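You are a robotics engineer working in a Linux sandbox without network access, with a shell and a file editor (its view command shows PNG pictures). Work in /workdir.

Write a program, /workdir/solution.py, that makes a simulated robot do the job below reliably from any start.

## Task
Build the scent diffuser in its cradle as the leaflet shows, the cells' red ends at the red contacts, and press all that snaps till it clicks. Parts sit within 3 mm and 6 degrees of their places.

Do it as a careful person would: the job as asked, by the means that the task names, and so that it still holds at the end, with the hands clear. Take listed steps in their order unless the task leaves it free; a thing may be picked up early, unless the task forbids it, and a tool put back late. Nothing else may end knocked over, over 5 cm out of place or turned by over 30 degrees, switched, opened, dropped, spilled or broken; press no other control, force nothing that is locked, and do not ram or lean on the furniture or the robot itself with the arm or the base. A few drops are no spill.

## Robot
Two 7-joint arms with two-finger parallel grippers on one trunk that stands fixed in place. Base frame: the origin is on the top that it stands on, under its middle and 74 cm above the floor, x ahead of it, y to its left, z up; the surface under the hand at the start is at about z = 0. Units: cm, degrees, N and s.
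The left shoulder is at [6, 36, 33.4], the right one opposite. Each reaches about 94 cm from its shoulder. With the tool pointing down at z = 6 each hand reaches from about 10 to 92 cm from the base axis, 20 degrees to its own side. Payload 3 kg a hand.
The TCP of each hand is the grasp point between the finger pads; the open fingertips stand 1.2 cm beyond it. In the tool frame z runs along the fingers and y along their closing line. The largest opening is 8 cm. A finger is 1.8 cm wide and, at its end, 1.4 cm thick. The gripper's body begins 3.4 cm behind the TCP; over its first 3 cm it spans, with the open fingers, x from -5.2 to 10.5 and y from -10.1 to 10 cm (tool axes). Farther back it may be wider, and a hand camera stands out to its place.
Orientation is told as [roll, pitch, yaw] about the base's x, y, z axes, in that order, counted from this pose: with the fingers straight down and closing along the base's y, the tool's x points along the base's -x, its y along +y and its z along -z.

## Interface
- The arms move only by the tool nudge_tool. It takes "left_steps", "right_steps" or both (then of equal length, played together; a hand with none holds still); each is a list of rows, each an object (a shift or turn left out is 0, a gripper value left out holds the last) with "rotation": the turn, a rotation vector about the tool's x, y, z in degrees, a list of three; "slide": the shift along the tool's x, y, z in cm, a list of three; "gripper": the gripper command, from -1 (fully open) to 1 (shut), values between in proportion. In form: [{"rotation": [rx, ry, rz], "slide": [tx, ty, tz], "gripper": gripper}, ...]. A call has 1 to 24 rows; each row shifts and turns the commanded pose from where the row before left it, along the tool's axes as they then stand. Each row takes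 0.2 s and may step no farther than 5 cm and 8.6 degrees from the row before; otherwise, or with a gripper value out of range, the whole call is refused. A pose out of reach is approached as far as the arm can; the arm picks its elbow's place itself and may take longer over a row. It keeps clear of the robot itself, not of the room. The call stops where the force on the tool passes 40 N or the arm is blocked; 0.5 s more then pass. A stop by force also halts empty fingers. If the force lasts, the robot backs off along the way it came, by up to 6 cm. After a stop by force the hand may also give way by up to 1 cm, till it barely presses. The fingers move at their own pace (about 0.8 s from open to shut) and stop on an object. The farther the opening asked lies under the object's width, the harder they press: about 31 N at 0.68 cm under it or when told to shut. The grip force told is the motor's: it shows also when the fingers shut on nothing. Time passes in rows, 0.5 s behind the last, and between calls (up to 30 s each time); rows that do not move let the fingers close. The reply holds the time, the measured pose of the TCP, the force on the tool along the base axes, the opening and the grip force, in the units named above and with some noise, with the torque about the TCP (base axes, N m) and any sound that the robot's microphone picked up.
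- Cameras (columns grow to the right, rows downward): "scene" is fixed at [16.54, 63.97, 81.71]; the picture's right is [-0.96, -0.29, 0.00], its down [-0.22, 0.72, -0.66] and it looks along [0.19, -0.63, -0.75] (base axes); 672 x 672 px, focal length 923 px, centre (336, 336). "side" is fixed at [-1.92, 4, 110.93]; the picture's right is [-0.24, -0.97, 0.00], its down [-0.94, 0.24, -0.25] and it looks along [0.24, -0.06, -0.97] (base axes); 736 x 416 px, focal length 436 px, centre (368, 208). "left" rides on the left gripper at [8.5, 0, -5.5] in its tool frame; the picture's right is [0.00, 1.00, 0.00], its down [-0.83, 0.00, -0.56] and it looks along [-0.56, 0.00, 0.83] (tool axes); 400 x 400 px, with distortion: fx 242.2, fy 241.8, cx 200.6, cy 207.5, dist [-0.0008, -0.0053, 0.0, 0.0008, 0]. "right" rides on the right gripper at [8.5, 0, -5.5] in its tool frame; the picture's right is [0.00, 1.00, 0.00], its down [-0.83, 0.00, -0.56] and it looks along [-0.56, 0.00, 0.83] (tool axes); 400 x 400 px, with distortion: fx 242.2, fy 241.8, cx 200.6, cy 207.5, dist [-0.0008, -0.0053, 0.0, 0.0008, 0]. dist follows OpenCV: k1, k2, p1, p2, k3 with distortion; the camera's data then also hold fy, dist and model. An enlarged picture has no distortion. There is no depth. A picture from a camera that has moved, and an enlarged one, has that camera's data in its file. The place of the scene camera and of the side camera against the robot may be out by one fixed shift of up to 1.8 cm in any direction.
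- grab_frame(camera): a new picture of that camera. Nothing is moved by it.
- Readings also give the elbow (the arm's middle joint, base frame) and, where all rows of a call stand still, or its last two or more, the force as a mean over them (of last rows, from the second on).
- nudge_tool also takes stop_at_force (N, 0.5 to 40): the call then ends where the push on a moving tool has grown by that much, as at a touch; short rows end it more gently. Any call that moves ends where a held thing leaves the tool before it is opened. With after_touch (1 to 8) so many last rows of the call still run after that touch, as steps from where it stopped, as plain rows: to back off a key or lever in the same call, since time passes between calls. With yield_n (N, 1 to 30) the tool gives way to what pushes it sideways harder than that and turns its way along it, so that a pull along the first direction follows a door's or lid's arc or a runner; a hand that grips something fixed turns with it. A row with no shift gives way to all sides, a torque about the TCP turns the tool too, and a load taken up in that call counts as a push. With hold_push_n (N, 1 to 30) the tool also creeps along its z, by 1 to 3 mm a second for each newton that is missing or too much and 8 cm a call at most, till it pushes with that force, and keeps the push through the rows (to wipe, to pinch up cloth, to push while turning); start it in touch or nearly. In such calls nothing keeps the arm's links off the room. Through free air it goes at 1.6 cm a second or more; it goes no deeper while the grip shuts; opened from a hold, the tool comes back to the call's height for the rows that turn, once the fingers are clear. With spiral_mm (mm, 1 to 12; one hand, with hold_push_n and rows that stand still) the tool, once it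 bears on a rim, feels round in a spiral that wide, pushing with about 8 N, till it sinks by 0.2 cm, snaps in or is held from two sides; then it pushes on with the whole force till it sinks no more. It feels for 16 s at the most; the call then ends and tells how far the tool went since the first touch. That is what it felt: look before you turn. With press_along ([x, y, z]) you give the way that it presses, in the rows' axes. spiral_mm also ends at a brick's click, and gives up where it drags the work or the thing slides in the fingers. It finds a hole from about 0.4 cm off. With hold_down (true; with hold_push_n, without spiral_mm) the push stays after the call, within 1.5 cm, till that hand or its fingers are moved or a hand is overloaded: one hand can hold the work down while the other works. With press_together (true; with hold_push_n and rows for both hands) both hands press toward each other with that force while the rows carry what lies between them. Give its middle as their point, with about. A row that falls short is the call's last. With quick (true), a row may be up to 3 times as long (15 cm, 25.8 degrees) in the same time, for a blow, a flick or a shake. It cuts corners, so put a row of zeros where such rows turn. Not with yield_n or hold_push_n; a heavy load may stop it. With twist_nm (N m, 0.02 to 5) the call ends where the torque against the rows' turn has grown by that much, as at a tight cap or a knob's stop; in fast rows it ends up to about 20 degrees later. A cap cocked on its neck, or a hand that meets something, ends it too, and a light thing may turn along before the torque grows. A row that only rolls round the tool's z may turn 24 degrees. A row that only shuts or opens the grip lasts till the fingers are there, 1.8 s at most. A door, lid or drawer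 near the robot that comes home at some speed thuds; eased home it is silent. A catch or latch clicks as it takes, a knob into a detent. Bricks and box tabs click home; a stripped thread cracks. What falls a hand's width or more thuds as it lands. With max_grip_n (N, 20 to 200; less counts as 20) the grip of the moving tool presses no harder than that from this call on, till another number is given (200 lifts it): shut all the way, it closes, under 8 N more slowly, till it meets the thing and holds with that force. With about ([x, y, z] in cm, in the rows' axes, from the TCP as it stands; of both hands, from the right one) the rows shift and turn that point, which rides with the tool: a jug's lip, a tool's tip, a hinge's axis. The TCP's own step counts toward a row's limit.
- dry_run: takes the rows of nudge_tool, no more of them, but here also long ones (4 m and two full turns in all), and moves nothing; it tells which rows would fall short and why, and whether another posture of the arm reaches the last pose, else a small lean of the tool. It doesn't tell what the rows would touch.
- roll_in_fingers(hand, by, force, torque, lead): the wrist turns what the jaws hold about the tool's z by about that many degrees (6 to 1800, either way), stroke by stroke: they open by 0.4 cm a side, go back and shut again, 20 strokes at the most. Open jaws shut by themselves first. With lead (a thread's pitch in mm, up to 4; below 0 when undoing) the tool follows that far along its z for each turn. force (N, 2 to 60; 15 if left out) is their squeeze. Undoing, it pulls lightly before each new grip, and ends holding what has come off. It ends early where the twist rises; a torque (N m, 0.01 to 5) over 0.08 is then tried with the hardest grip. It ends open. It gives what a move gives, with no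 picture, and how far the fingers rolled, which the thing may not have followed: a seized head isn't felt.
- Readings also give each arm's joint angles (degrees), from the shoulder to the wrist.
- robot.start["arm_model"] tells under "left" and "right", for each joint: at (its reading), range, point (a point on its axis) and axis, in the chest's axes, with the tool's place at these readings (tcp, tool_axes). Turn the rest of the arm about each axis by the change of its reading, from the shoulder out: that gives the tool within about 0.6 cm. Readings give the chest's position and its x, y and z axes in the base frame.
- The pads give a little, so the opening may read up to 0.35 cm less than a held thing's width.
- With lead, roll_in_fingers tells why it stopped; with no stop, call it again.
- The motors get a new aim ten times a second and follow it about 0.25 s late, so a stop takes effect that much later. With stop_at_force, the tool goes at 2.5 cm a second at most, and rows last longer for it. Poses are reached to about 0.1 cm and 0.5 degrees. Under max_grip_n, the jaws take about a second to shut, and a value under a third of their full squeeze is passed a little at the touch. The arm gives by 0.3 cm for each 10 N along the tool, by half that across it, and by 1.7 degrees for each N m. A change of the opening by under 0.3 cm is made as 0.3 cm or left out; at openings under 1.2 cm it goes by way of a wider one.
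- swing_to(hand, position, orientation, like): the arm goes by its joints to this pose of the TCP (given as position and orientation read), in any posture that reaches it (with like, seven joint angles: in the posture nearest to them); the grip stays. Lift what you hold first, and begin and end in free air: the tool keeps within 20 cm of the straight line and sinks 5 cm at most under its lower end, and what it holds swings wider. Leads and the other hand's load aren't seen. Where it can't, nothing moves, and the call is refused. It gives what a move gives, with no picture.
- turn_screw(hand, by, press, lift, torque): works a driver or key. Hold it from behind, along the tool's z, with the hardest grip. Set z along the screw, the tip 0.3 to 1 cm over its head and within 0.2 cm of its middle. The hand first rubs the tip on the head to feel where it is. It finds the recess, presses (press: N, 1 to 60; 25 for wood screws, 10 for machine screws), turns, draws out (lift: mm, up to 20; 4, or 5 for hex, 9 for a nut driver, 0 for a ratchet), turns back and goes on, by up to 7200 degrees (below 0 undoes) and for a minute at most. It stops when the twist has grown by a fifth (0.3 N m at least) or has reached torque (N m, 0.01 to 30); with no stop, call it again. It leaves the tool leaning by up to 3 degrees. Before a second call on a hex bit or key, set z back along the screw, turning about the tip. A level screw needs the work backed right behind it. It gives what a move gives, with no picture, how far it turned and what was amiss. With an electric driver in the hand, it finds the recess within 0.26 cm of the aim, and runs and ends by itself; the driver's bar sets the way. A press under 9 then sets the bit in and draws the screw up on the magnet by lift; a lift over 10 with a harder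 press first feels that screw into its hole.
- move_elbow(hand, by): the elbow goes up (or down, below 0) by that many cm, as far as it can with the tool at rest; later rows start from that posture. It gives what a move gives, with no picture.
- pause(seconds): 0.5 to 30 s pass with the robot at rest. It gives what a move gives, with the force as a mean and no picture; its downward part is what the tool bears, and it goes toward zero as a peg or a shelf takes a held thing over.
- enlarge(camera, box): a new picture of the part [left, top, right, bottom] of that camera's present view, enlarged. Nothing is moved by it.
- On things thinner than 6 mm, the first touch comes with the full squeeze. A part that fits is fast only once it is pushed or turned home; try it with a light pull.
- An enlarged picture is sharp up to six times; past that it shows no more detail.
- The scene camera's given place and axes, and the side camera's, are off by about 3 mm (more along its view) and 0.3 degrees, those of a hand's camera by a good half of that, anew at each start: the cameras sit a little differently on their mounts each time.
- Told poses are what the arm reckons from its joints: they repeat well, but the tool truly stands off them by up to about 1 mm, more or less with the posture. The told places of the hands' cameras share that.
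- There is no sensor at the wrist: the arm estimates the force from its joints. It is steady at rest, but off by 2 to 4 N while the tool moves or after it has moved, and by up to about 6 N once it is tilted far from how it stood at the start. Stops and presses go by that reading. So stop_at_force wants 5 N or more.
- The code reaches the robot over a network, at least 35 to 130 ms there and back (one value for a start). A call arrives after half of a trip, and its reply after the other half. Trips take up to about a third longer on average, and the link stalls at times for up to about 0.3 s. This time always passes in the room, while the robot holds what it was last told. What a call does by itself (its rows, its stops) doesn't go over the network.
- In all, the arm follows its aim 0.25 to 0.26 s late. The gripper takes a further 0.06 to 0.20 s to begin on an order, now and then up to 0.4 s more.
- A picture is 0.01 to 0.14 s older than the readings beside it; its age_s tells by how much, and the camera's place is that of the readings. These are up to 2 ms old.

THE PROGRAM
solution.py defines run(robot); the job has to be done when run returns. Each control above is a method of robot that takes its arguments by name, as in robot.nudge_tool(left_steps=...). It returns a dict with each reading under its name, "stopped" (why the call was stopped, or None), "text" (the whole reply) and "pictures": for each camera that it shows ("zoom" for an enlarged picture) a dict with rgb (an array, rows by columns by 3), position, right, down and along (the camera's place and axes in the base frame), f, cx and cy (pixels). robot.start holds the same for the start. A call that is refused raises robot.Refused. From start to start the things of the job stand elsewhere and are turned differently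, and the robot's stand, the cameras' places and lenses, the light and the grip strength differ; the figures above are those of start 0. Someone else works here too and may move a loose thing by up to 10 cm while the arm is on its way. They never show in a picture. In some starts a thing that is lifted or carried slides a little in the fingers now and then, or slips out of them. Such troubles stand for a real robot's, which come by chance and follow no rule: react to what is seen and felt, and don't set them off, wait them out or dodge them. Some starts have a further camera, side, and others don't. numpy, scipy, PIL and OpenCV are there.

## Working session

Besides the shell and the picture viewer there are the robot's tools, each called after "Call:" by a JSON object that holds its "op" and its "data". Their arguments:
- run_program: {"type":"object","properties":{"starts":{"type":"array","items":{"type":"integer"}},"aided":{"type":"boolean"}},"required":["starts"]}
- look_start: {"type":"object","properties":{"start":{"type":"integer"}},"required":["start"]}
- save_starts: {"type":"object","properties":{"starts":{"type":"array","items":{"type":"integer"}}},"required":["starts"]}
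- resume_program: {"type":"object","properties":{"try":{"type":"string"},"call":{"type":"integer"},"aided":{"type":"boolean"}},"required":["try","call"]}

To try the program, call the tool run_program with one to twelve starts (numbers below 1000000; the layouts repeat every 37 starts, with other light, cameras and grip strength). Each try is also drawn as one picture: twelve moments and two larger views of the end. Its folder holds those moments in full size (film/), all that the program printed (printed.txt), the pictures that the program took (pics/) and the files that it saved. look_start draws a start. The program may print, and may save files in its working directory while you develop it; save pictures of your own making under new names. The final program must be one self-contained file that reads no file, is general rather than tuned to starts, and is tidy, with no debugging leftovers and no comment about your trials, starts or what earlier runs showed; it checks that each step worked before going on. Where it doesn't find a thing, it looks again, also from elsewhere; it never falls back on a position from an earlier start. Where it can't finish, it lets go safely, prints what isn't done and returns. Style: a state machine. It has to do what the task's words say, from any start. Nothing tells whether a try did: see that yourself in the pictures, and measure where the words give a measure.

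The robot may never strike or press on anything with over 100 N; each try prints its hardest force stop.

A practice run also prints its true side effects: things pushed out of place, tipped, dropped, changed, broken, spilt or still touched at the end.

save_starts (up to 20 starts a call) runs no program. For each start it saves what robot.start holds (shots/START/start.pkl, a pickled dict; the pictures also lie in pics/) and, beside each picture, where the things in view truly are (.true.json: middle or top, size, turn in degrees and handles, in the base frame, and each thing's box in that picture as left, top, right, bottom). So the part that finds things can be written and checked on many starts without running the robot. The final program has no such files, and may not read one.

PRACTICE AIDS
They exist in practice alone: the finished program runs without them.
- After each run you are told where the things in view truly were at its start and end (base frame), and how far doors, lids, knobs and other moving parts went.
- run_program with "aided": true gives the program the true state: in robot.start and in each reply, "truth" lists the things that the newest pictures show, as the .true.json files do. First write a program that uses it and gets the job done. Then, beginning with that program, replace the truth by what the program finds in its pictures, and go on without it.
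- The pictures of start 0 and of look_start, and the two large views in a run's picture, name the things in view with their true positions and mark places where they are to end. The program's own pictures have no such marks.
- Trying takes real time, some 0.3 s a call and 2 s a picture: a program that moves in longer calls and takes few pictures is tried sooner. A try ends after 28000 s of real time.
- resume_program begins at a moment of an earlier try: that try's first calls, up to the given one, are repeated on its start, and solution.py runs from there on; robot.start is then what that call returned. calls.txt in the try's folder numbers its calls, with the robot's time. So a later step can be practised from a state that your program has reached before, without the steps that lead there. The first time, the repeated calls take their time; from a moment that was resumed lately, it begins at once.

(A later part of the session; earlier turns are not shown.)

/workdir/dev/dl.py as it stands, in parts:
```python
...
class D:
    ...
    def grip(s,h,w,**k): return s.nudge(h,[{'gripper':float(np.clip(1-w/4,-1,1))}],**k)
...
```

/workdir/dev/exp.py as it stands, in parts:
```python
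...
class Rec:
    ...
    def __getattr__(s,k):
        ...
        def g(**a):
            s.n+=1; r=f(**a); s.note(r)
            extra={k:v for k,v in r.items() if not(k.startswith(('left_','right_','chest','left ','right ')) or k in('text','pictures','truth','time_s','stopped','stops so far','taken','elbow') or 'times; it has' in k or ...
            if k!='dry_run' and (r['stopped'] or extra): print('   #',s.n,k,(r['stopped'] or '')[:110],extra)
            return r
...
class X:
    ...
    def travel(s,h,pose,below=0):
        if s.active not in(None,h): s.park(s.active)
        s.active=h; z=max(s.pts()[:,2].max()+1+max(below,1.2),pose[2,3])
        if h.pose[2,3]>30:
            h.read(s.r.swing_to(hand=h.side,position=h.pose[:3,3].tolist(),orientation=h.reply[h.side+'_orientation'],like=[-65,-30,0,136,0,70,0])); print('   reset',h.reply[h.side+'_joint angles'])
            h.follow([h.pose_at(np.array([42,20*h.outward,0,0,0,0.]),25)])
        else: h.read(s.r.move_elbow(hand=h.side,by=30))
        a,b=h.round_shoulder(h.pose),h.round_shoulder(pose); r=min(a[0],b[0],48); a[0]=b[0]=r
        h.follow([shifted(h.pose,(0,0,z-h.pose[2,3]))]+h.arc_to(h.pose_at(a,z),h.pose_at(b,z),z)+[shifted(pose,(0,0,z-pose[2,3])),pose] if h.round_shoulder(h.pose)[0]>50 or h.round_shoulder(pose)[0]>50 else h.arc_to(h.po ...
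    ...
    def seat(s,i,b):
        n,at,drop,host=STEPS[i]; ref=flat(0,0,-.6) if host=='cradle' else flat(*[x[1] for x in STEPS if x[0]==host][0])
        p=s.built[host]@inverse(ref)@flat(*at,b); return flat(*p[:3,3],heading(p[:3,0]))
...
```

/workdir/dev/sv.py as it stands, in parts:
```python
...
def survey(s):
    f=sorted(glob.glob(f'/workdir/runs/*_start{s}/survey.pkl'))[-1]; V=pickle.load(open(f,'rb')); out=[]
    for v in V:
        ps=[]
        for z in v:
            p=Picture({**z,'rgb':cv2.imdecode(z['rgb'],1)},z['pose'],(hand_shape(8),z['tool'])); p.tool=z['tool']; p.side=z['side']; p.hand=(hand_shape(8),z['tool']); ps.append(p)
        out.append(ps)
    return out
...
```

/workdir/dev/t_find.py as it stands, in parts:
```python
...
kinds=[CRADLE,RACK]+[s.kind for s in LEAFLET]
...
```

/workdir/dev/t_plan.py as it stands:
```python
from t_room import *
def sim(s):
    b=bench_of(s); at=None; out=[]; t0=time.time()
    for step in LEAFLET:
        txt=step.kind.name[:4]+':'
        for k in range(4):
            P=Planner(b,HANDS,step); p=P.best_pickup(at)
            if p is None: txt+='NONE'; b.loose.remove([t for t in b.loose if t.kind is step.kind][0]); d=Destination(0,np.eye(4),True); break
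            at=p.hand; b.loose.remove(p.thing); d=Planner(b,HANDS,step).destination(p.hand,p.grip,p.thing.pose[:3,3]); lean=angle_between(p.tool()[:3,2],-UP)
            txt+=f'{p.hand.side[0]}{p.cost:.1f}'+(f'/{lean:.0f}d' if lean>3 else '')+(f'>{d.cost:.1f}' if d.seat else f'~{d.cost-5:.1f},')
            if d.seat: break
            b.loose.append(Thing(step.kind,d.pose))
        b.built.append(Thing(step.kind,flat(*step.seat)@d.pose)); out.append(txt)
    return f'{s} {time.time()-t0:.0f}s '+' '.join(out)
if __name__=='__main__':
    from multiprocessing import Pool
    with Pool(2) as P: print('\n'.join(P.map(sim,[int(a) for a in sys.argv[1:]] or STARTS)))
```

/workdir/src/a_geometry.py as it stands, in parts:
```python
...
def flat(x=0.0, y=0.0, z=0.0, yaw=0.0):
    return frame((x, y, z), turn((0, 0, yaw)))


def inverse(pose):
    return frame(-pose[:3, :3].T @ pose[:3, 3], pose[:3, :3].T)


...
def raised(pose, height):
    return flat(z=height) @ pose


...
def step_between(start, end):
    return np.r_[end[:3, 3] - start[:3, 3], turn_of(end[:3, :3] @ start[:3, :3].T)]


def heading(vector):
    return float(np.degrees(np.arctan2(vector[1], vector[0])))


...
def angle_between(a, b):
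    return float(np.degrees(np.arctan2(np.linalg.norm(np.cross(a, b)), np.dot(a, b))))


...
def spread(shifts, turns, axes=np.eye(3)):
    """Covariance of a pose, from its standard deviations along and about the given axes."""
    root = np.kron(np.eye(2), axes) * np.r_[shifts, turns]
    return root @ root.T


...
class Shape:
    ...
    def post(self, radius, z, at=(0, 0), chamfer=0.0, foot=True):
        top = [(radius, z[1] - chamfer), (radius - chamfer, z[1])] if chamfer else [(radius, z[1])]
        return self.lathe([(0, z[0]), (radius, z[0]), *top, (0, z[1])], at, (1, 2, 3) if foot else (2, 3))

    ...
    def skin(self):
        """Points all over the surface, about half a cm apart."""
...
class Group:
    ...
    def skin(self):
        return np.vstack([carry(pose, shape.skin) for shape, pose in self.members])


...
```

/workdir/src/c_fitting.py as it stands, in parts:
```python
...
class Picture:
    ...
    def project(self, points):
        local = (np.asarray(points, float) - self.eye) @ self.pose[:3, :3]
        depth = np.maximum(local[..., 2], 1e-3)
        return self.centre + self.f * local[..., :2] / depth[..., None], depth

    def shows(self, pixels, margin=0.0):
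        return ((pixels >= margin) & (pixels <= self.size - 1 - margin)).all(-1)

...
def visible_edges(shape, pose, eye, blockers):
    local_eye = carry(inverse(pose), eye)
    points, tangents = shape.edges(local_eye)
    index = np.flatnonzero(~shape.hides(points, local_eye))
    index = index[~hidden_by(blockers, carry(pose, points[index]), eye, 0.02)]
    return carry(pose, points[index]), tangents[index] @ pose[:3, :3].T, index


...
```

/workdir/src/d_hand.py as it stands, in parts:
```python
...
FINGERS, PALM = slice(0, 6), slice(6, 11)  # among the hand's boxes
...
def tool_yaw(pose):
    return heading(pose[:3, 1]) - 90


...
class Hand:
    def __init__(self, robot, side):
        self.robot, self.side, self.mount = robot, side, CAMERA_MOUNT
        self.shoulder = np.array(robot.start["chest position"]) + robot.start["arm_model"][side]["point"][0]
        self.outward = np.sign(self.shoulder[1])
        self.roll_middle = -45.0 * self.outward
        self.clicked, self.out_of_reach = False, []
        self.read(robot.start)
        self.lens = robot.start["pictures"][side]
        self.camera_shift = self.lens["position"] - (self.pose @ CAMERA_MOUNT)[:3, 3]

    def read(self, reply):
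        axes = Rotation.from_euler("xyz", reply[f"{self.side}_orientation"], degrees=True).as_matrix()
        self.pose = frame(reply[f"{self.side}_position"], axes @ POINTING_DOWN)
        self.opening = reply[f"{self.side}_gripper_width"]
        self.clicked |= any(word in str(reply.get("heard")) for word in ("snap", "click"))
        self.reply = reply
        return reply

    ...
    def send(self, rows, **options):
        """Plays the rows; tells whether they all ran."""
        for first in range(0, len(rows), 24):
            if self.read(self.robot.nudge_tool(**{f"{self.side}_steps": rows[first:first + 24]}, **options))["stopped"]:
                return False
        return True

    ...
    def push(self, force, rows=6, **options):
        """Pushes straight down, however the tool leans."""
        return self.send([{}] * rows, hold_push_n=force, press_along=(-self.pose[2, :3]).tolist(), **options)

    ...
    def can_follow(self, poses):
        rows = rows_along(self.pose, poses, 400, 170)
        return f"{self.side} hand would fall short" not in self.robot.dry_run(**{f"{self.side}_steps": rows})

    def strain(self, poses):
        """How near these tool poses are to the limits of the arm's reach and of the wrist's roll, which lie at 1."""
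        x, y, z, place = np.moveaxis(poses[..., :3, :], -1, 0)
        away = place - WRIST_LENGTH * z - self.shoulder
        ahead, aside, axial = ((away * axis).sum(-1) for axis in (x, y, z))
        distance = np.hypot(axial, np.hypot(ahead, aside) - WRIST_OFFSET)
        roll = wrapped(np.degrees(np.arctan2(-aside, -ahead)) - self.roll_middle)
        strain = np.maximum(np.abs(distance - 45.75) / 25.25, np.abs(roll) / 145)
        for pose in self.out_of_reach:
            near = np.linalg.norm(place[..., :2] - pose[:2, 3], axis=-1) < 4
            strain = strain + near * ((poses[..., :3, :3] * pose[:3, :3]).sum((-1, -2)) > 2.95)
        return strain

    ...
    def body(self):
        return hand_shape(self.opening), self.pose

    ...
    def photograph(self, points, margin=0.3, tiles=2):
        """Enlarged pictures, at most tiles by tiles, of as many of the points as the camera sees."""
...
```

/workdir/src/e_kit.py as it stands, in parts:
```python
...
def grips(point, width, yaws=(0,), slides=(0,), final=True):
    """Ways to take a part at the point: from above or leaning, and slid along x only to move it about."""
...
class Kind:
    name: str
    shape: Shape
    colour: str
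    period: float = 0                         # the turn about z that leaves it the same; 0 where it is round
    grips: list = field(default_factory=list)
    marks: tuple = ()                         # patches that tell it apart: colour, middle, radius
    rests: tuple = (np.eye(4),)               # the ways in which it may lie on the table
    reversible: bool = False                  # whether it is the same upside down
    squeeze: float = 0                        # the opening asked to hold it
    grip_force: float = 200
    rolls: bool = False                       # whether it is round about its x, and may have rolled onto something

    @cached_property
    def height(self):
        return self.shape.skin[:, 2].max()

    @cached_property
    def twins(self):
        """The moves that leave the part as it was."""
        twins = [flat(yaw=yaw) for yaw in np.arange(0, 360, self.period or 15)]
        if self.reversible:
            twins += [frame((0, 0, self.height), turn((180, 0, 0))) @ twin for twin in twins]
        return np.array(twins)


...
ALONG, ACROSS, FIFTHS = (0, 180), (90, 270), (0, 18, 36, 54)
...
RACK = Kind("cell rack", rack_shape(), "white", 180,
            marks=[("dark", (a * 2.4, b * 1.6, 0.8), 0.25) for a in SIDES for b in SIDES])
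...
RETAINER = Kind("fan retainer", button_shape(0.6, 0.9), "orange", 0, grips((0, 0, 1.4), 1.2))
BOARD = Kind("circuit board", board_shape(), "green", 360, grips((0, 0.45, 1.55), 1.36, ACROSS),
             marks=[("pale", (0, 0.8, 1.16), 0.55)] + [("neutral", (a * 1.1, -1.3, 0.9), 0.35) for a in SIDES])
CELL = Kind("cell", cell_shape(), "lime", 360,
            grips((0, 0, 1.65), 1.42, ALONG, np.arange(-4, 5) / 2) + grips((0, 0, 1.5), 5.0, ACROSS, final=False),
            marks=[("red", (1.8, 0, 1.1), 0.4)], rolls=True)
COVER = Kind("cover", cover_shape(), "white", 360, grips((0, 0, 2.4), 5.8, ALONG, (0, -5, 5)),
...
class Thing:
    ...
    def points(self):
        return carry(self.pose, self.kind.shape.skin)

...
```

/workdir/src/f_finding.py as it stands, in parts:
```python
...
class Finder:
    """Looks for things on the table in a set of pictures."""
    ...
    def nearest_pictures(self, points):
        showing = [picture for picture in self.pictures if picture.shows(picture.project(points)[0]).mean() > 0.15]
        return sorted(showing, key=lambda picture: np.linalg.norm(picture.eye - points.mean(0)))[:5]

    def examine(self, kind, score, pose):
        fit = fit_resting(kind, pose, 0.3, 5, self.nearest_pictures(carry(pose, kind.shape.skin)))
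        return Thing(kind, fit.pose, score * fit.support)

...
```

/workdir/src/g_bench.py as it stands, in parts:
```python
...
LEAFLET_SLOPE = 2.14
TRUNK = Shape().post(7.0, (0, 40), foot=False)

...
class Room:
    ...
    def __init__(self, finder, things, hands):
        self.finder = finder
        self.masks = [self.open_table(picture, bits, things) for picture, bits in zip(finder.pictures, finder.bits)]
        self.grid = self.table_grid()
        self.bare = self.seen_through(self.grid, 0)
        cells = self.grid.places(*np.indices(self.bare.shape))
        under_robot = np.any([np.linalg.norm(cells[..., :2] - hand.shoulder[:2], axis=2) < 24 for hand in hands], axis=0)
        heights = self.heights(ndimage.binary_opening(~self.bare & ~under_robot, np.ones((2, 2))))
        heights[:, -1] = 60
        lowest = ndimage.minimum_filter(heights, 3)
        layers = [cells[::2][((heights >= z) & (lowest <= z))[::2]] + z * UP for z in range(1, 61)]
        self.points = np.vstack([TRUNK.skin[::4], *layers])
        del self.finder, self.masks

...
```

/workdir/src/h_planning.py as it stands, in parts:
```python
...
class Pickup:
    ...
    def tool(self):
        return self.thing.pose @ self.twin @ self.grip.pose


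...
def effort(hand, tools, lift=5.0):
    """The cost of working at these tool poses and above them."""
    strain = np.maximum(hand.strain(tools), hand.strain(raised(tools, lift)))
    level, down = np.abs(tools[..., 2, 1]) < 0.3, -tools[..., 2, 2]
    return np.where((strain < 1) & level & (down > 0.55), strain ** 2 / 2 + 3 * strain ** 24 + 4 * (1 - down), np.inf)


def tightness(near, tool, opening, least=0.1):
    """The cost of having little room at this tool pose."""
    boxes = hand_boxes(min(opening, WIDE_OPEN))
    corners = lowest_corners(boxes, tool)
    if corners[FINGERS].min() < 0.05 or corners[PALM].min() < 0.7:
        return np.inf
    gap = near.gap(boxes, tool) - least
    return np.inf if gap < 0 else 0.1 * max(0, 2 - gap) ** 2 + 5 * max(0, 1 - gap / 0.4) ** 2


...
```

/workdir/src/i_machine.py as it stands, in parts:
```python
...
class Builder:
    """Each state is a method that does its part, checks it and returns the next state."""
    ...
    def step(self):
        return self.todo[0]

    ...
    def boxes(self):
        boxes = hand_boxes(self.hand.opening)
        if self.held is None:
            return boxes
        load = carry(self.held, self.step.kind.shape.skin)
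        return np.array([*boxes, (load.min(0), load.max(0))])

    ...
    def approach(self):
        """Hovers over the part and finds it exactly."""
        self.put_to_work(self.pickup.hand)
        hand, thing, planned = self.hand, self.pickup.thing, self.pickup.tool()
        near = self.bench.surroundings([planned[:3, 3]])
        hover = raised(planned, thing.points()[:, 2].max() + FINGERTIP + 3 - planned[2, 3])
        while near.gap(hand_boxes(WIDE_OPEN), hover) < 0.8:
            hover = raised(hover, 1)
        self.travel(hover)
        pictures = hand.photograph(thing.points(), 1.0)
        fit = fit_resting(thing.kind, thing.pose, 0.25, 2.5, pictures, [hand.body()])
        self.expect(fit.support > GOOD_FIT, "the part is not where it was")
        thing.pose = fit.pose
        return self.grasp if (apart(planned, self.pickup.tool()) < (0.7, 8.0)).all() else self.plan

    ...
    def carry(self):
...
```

View /workdir/tmp/m.png

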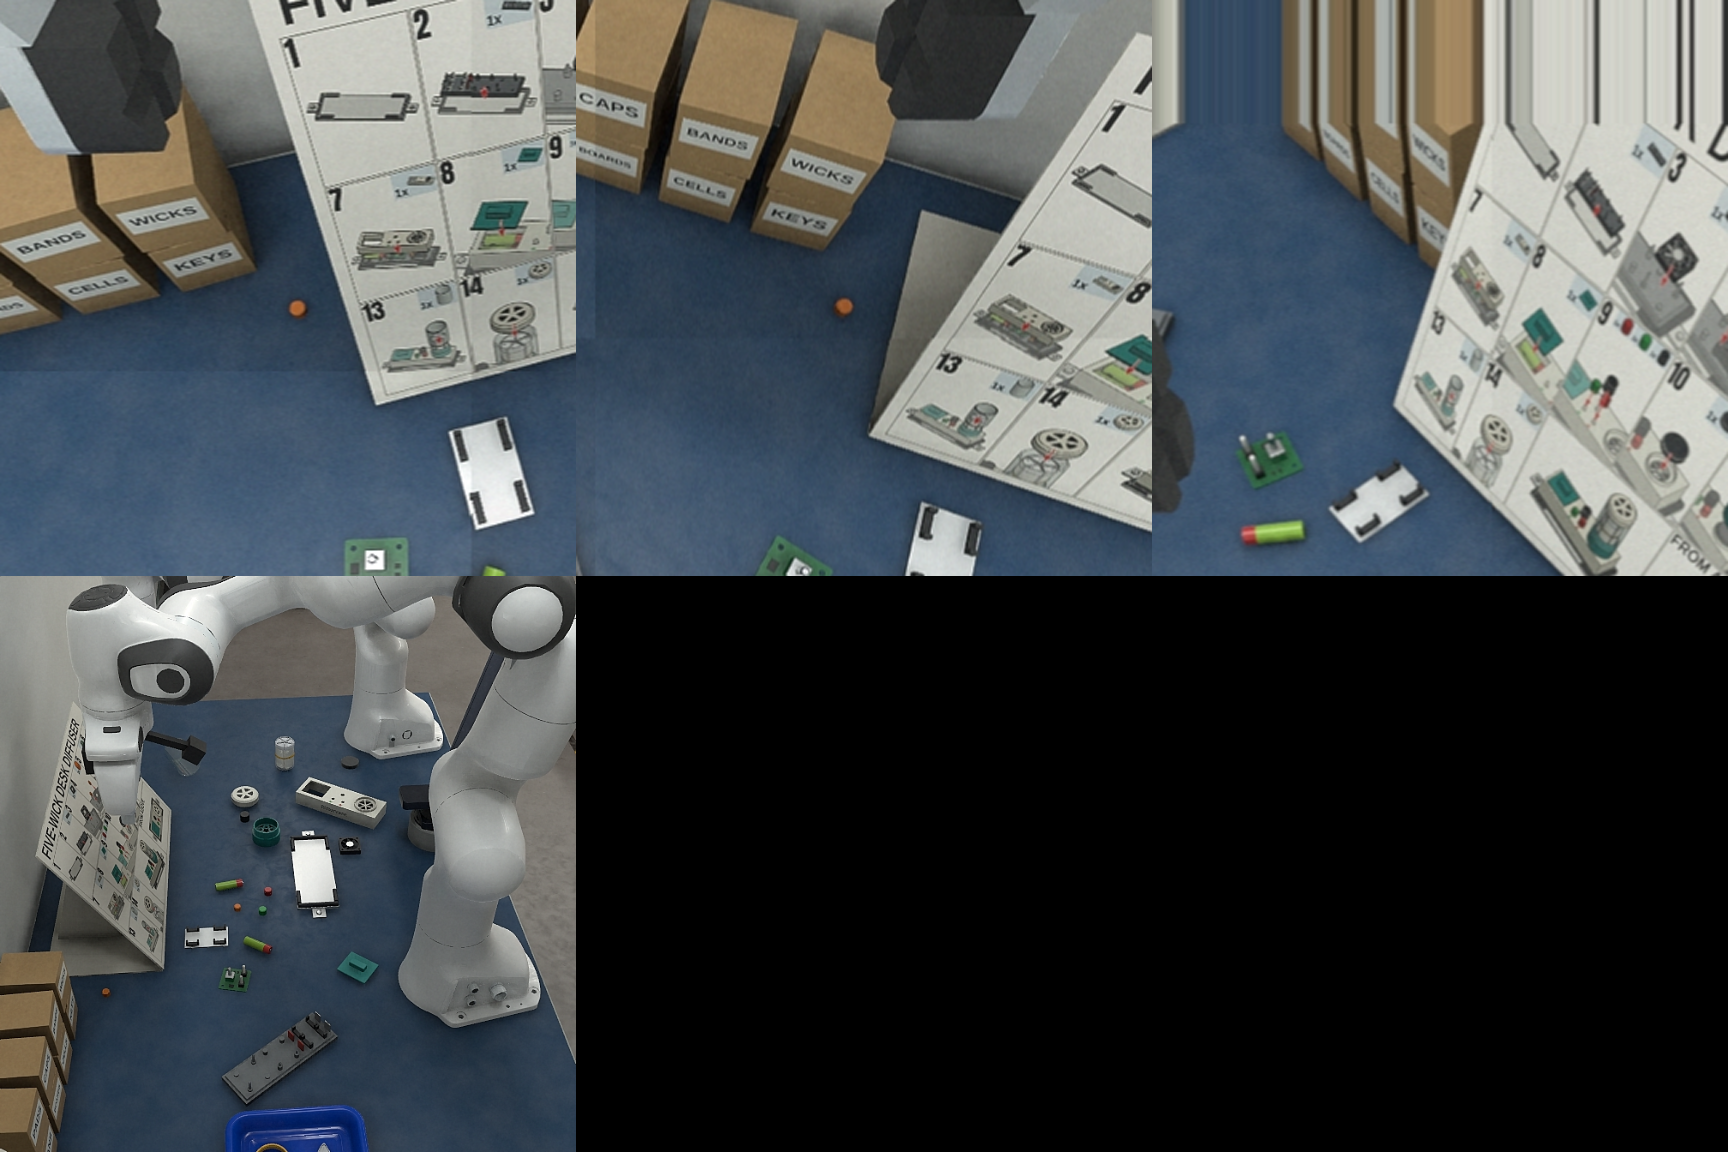

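```bash
cd /workdir && python - <<'E'
p='src/f_finding.py'; s=open(p).read()
a=s.index("    def examine("); 
s=s[:a]+'''    def examine(self, kind, score, pose, propped=False):
        pictures = self.nearest_pictures(carry(pose, kind.shape.skin))
        fit = fit_propped(kind, raised(pose, 0.4), 0.3, pictures) if propped else fit_resting(kind, pose, 0.3, pictures)
        return Thing(kind, fit.pose if propped else levelled(kind, fit.pose), score * fit.support)

    def find(self, kinds, known=()):
        """One thing for each entry of the list, as far as they show; no two in one place."""
        candidates = []
        for kind in dict.fromkeys(kinds):
            guesses = self.guesses(kind, kinds.count(kind) + 3)
            least = max(0.04, 0.3 * guesses[kinds.count(kind) - 1][0])
            candidates += [self.examine(kind, score, pose) for score, pose in guesses if score > least]
        self.candidates = candidates
        wanted, found = list(kinds), []
        for thing in sorted(candidates, key=lambda thing: -thing.rating):
            rivals = [other for other in [*known, *found] if {thing.kind, other.kind} != {CELL, RACK}]
            if thing.kind in wanted and thing.rating > 0.03 and all(overlap(thing, other) < 0.3 for other in rivals):
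                wanted.remove(thing.kind)
                found.append(thing)
        return [self.examine(thing.kind, 1, thing.pose, True) if props_under(thing, [*known, *found]) else thing
                for thing in found]


def levelled(kind, pose):
    """The nearest pose in which the thing lies flat on the table."""
    rest = max(kind.rests, key=lambda rest: rest[2, :3] @ pose[2, :3])
    return flat(*(pose @ inverse(rest))[:2, 3], 0, heading((pose @ inverse(rest))[:3, 0])) @ rest


def fit_resting(kind, pose, doubt, pictures, blockers=()):
    pose = levelled(kind, pose)
    upright = pose[2, 2] > 0.9
    turns = np.arange(0, 72, 18) if kind.period == 72 and upright else [0]
    cov = spread((doubt, doubt, 0.06), (0.15, 0.15, 7 if len(turns) > 1 else 0.01 if upright and not kind.period else 15 * doubt))
    return max((fit_shape(kind.shape, pose @ flat(yaw=by), cov, pictures, blockers) for by in turns), key=lambda fit: fit.support)


def fit_propped(kind, pose, doubt, pictures, blockers=()):
    """Fits a thing that is round about its x and lies on something."""
    return fit_shape(kind.shape, pose, spread([doubt] * 3, (0.01, 20 * doubt, 15 * doubt), pose[:3, :3]), pictures, blockers)


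def overlap(a, b):
    """The share of the smaller footprint that lies in the other."""
    hulls = [cv2.convexHull(thing.points()[:, :2].astype(np.float32)) for thing in (a, b)]
    return cv2.intersectConvexConvex(*hulls)[0] / min(map(cv2.contourArea, hulls))


def props_under(thing, others):
    return [other for other in others if thing.kind is CELL and other.kind is RACK and overlap(thing, other) > 0.01]
'''
open(p,'w').write(s)
p='src/e_kit.py'; s=open(p).read()
s=s.replace("    rolls: bool = False                       # whether it is round about its x, and may have rolled onto something\n","").replace(", rolls=True","")
s=s.replace('''grips((0, 0.45, 1.55), 1.36, ACROSS),''','''grips((0, 0.45, 1.55), 1.36, ACROSS) + grips((0, -0.128, 1.5), 3.22, ALONG, final=False),''')
open(p,'w').write(s)
p='src/i_machine.py'; s=open(p).read()
s=s.replace('''        pictures = hand.photograph(thing.points(), 1.0)
        fit = fit_resting(thing.kind, thing.pose, 0.25, 2.5, pictures, [hand.body()])
''','''        props = props_under(thing, self.bench.fixtures)
        pictures = hand.photograph(np.vstack([other.points() for other in [thing, *props]]), 1.0)
        fit = (fit_propped if props else fit_resting)(thing.kind, thing.pose, 0.25, pictures, [hand.body()])
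        for prop in props:
            prop.pose = fit_resting(prop.kind, prop.pose, 0.2, pictures, [hand.body(), (thing.kind.shape, fit.pose)]).pose
''')
open(p,'w').write(s)
p='src/g_bench.py'; s=open(p).read()
s=s.replace("TRUNK = Shape().post(7.0, (0, 40), foot=False)","TRUNK, PEDESTAL = Shape().post(7.0, (0, 40)).skin[::3], Shape().post(7.5, (0, 30)).skin[::3]")
s=s.replace("[TRUNK.skin[::4], *layers]","[TRUNK, *(PEDESTAL + hand.shoulder * (1, 1, 0) for hand in hands), *layers]")
open(p,'w').write(s)
p='src/d_hand.py'; s=open(p).read()
s=s.replace("np.maximum(np.abs(distance - 45.75) / 25.25, np.abs(roll) / 145)","np.max([(46 - distance) / 27.5, (distance - 46) / 25, np.abs(roll) / 150], axis=0)")
open(p,'w').write(s)
p='src/h_planning.py'; s=open(p).read()
s=s.replace("3 * strain ** 24","4 * strain ** 16").replace("corners[FINGERS].min() < 0.05","corners[FINGERS].min() < -0.05")
open(p,'w').write(s)
E
cat > dev/hooks.py <<'E'
# development instrumentation, appended to the sources
import time,pickle,sys,os
np.set_printoptions(precision=2,suppress=True,linewidth=220)
LOG=open('log.txt','w',buffering=1); G={'n':0,'shot':0,'t':0,'quiet':0}
def log(*a): print(*a,file=LOG)
def draw(pic,bodies,blockers):
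    im=np.clip(pic.rgb[:,:,::-1]*1.3,0,255).astype(np.uint8).copy()
    for sh,po in bodies:
        u=pic.project(visible_edges(sh,po,pic.eye,blockers)[0])[0]
        for q in u[pic.shows(u)]: cv2.circle(im,(int(q[0]*16),int(q[1]*16)),12,(0,255,255),-1,cv2.LINE_AA,4)
    return im
def pack(p): return dict(rgb=cv2.imencode('.png',p.rgb)[1],f=p.f,cx=p.centre[0]+.5,cy=p.centre[1]+.5,pose=p.pose,tool=p.hand[1],side='',opening=2*abs(p.hand[0].boxes[0][:,1]).min())
class Rec:
    def __init__(s,robot): s._r=robot; s.start=robot.start; s.Refused=robot.Refused
    def __getattr__(s,k):
        f=getattr(s._r,k)
        def g(**a):
            G['n']+=1; r=f(**a); G['t']=r.get('time_s',G['t'])
            extra={k:v for k,v in r.items() if not(k.startswith(('left_','right_','chest','left ','right ')) or k in('text','pictures','truth','time_s','stopped','stops so far','taken','elbow') or 'times; it has' in k or k.startswith('stopped in'))}
            if k=='dry_run':
                if 'fall short' in r['text']: log('     dry',r['text'][:230])
            elif r['stopped'] or extra or 'hold_push_n' in a:
                b=G.get('b'); h=b and b.hand; ex=''
                if h and k=='nudge_tool':
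                    h.read(r); ex=f"F{np.array(r[h.side+'_wrist_force'])} w{h.opening}"
                    if b.seat is not None and b.held is not None and G['state']=='insert': ex+=f" off{(h.pose@b.held)[:3,3]-b.seat[:3,3]}"
                    elif G['state']=='press': ex+=f" z{h.pose[2,3]-b.seat[2,3]:.2f}"
                st=(r['stopped'] or '').split(';')[0].replace('the force on the tool changed by as much as was asked','touch').replace('stopped in ','')
                log('     #',G['n'],'push %g'%a['hold_push_n'] if 'hold_push_n' in a else '',st[:120],str(extra)[:200] if extra else '',ex)
            return r
        return g
_fit=fit_shape
def fit_shape(shape,pose,cov,pictures,blockers=()):
    F=_fit(shape,pose,cov,pictures,blockers)
    if G['state'] not in('survey',):
        G['shot']+=1; b=G['b']; who=sys._getframe(1).f_code.co_name; tag=f"{G['shot']:03d}_{b.step.kind.name.split()[-1] if b.todo else 'end'}_{G['state']}_{who.split('_')[-1].strip('<>')}"
        d=step_between(pose,F.pose)
        if 'held' in who: d=(d.reshape(2,3)@b.hand.pose[:3,:3]).ravel()
        log(f"    {tag} s{F.support:.2f} n{F.count} p{len(pictures)} d{d}")
        if pictures and not(who=='<genexpr>' and b.step.kind.period==72 and G['shot']%4):
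            ims=[draw(p,[(shape,F.pose)],blockers) for p in pictures]; c=min(3,len(ims)); ims+=[0*ims[0]]*(-len(ims)%c)
            cv2.imwrite(f'f{tag}.jpg',np.vstack([np.hstack(ims[i:i+c]) for i in range(0,len(ims),c)]))
            pickle.dump((pose,cov,F.pose,F.support,[pack(p) for p in pictures],[(getattr(sh,'name',None),po) for sh,po in blockers],[(t.kind.name,t.pose) for t in b.bench.built]),open(f'f{tag}.pkl','wb'))
    return F
_find=Finder.find
def find(self,kinds,known=()):
    t0=time.process_time(); found=_find(self,kinds,known); k=len([f for f in os.listdir('.') if f.startswith('survey')])
    pickle.dump([[pack(p) for p in self.pictures[i:i+4]] for i in range(0,len(self.pictures),4)],open('survey.pkl' if not k else f'survey{k}.pkl','wb'))
    pickle.dump([(t.kind.name,t.pose) for t in found],open(f'found{k}.pkl','wb'))
    log(f'  found {len(found)}/{len(kinds)} in {time.process_time()-t0:.0f}s',' '.join(f"{t.kind.name.split()[-1]}({t.pose[0,3]:.0f},{t.pose[1,3]:.0f}){t.rating:.2f}" for t in found))
    return found
Finder.find=find
def run(robot):
    b=G['b']=Builder(Rec(robot)); state=b.prepare; t0=time.time(); last=None
    while state:
        G['state']=state.__name__
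        if b.todo and b.step is not last: last=b.step; log(f'== step {17-len(b.todo)} {b.step.kind.name} call {G["n"]} t {G["t"]:.0f} real {time.time()-t0:.0f}')
        try:
            name=state.__name__; state=state()
            if name=='plan' and state==b.approach: p=b.pickup; T=p.tool(); log(f'  plan {p.hand.side} cost {p.cost:.1f} at {T[:3,3]} yaw {tool_yaw(T):.0f} lean {angle_between(T[:3,2],-UP):.0f} final {p.grip.final} call {G["n"]}')
            if name=='carry': d=b.destination; log(f'  carry cost {d.cost:.1f}','seat' if d.seat else f'stage {d.pose[:3,3]}',b.hand.reply[b.hand.side+'_joint angles'])
        except (Mishap,robot.Refused) as m:
            log(f'  !! {G["state"]}: {m} call {G["n"]} t {G["t"]:.0f}',b.hand and (b.hand.pose[:3,3],b.hand.opening,b.hand.reply[b.hand.side+'_joint angles'])); print(f'{17-len(b.todo)} {G["state"]}: {m}'[:70])
            state=b.recover
    log(f'END todo {len(b.todo)} call {G["n"]} t {G["t"]:.0f} real {time.time()-t0:.0f}')
E
cat > build.sh <<'E'
#!/bin/bash
cd /workdir
if [ "$1" = final ]; then cat src/*.py > solution.py; else (cat src/*.py | sed 's/^        print(f"{step.kind.name}: in place")//'; cat dev/hooks.py) > solution.py; fi
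python -m py_compile solution.py && wc -l solution.py
E
chmod +x build.sh; ./build.sh; export OMP_NUM_THREADS=1 OPENBLAS_NUM_THREADS=1; python dev/t_find2.py 57 58 60 40 45 | grep cell;  python dev/t_plan.py 40 45 57 58 60 | cut -c1-170
```

```text
1760 solution.py
cell rack  .13/.08     .13/.06     .17/.06     .28/.06     .37/.05     
cell       .45/.19!0.5 .31/.12     .39/.08     .28/.00     .36/.00     
40 10s chas:l0.0~4.4,r0.4/20d>3.2 fan:r0.4/20d>2.1 fan :r0.2>0.9 fan :r0.3/20d>2.2 circ:r0.4/20d>2.2 cell:r1.6/30d>3.6 cell:r0.2~3.3,l0.1/12d>2.5 cove:r0.7/30d>2.7 batt:r
45 11s chas:r0.1~0.9,r0.6>0.1 fan:l0.0>0.3 fan :l0.2>0.3 fan :r1.3>0.1 circ:l1.6/45d~2.6,r0.4>0.2 cell:r0.3>0.2 cell:r0.4>0.2 cove:l0.2>0.6 batt:l0.3/12d>2.2 red :r0.1>0.
57 8s chas:l0.1>0.8 fan:l0.9/12d>3.3 fan :r0.3/20d>2.2 fan :l0.1/12d>2.3 circ:l0.2>0.9 cell:l1.7/6d>2.3 cell:l2.0/10d~1.1,l0.0>0.4 cove:r0.3/10d~2.0,l0.0>0.8 batt:l0.1>0.
58 9s chas:r1.1/30d>2.3 fan:r0.2>0.1 fan :r0.0>0.1 fan :r0.2>0.1 circ:l1.0/30d>2.3 cell:l0.2>1.3 cell:NONE cove:l0.3/10d>1.9 batt:l0.1>2.1 red :r0.1>0.1 gree:r0.2>0.1 spe
60 12s chas:r3.3>0.2 fan:r0.1>0.2 fan :r0.0>0.2 fan :r0.0>0.2 circ:r0.2>0.3 cell:r0.2>0.1 cell:l5.5/27d~1.6,r0.2>0.2 cove:l0.2>0.2 batt:l0.0>0.4 red :l1.5>0.2 gree:l0.3>0
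```

Call:
{"op": "run_program", "data": {"starts": [49,52]}}

```text
start 49: the program ran to its end; ended at 403 s after 333 calls; force stops 0; side effects: none; picture: runs/025_start49/film.png
truly, at the start (base frame, cm): diffuser chassis middle [17.7, 23.1, 1.6], turned -139.0 degrees; small fan middle [36.1, 41.0, 0.5], turned -7.0 degrees; circuit board middle [44.0, 53.9, 1.4], turned 54.0 degrees; filter pad middle [14.5, 5.9, 0.5], turned -23.0 degrees; scented tube bundle middle [33.3, -20.1, 3.4], turned 125.0 degrees; fan retainer middle [35.2, 26.3, 0.5], turned -8.0 degrees; fan retainer middle [43.2, 43.4, 0.5], turned -179.0 degrees; battery cell middle [43.3, 20.4, 0.7], turned 23.0 degrees; battery cell middle [51.4, 15.0, 0.7], turned 146.0 degrees; diffuser cover middle [19.0, -17.5, 1.7], turned 143.0 degrees; battery hatch middle [31.8, 50.7, 0.8], turned 24.0 degrees; speed knob middle [38.2, 12.8, 0.8], turned 63.0 degrees; green key cap middle [37.9, 18.2, 0.6], turned -8.0 degrees; red key cap middle [44.1, 15.7, 0.6], turned 45.0 degrees; turret cup middle [61.5, -19.5, 1.7], turned -42.0 degrees; clear sleeve middle [43.9, -7.8, 2.8], turned 161.0 degrees
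truly, at the end (base frame, cm): diffuser chassis middle [14.0, 18.5, 1.6], turned -120.0 degrees; small fan middle [36.1, 41.0, 0.5], turned -7.0 degrees; circuit board middle [44.0, 53.9, 1.4], turned 54.0 degrees; filter pad middle [14.5, 5.9, 0.5], turned -23.0 degrees; scented tube bundle middle [33.3, -20.1, 3.4], turned 125.0 degrees; fan retainer middle [35.2, 26.3, 0.5], turned -8.0 degrees; fan retainer middle [43.2, 43.4, 0.5], turned -179.0 degrees; battery cell middle [43.3, 20.4, 0.7], turned 23.0 degrees; battery cell middle [51.4, 15.0, 0.7], turned 146.0 degrees; diffuser cover middle [19.0, -17.5, 1.7], turned 143.0 degrees; battery hatch middle [31.8, 50.7, 0.8], turned 24.0 degrees; speed knob middle [38.2, 12.8, 0.8], turned 63.0 degrees; green key cap middle [37.9, 18.2, 0.6], turned -8.0 degrees; red key cap middle [44.1, 15.7, 0.6], turned 45.0 degrees; turret cup middle [61.5, -19.5, 1.7], turned -42.0 degrees; clear sleeve middle [43.9, -7.8, 2.8], turned 161.0 degrees
0 grasp: the hand didn't get over the part
0 approach: no way to the place
0 approach: the part is not where it was
0 approach: no way to the place
0 set_down: no way to the place
Not done: chassis, fan, fan retainer, fan retainer, circuit board, cell, cell, cover, battery hatch, red key cap, green key cap, speed knob, filter pad, turret cup, tube bundle, clear sleeve, vent cap

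start 52: the program ran to its end; ended at 1186 s after 1300 calls; force stops 0; side effects: none; picture: runs/025_start52/film.png
truly, at the start (base frame, cm): diffuser chassis middle [29.1, 18.3, 1.6], turned -91.0 degrees; small fan middle [21.1, 6.8, 0.5], turned 90.0 degrees; circuit board middle [55.8, 24.7, 1.4], turned -26.0 degrees; filter pad middle [47.8, -41.6, 0.5], turned 165.0 degrees; scented tube bundle middle [48.5, -28.2, 3.4], turned 119.0 degrees; fan retainer middle [47.0, 32.2, 0.5], turned 113.0 degrees; fan retainer middle [26.7, 34.2, 0.5], turned -128.0 degrees; battery cell middle [40.7, 14.7, 0.7], turned -110.0 degrees; battery cell middle [44.9, -5.2, 0.7], turned 162.0 degrees; diffuser cover middle [34.6, -26.5, 1.7], turned -155.0 degrees; battery hatch middle [51.5, 16.6, 0.8], turned -35.0 degrees; speed knob middle [50.1, 1.5, 0.8], turned 127.0 degrees; green key cap middle [22.5, -25.7, 0.6], turned -58.0 degrees; red key cap middle [43.9, 4.1, 0.6], turned 76.0 degrees; turret cup middle [19.7, -42.4, 1.7], turned 28.0 degrees; clear sleeve middle [44.2, -11.2, 2.8], turned 21.0 degrees
truly, at the end (base frame, cm): diffuser chassis middle [29.6, -6.0, 2.2], turned -90.0 degrees; small fan middle [29.6, -11.6, 2.6], turned 90.0 degrees; circuit board middle [29.6, -6.1, 4.0], turned -90.0 degrees; filter pad middle [29.6, -11.5, 4.9], turned -87.0 degrees; scented tube bundle middle [29.6, -11.5, 8.9], turned -90.0 degrees; battery cell middle [30.6, -0.4, 2.9], turned -89.0 degrees; battery cell middle [28.4, -0.4, 2.9], turned -90.0 degrees; diffuser cover middle [29.6, -6.0, 3.2], turned -90.0 degrees; battery hatch middle [29.5, -0.4, 4.8], turned -90.0 degrees; speed knob middle [30.4, -6.1, 5.3], turned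 -53.0 degrees; green key cap middle [28.2, -5.0, 5.1], turned 17.0 degrees; red key cap middle [28.3, -7.2, 5.1], turned 75.0 degrees; turret cup middle [29.6, -11.5, 6.1], turned 126.0 degrees; clear sleeve middle [29.6, -11.5, 9.7], turned -97.0 degrees; vent cap middle [29.6, -11.6, 13.5], turned -162.0 degrees
15 approach: the part is not where it was
The diffuser is built.
```

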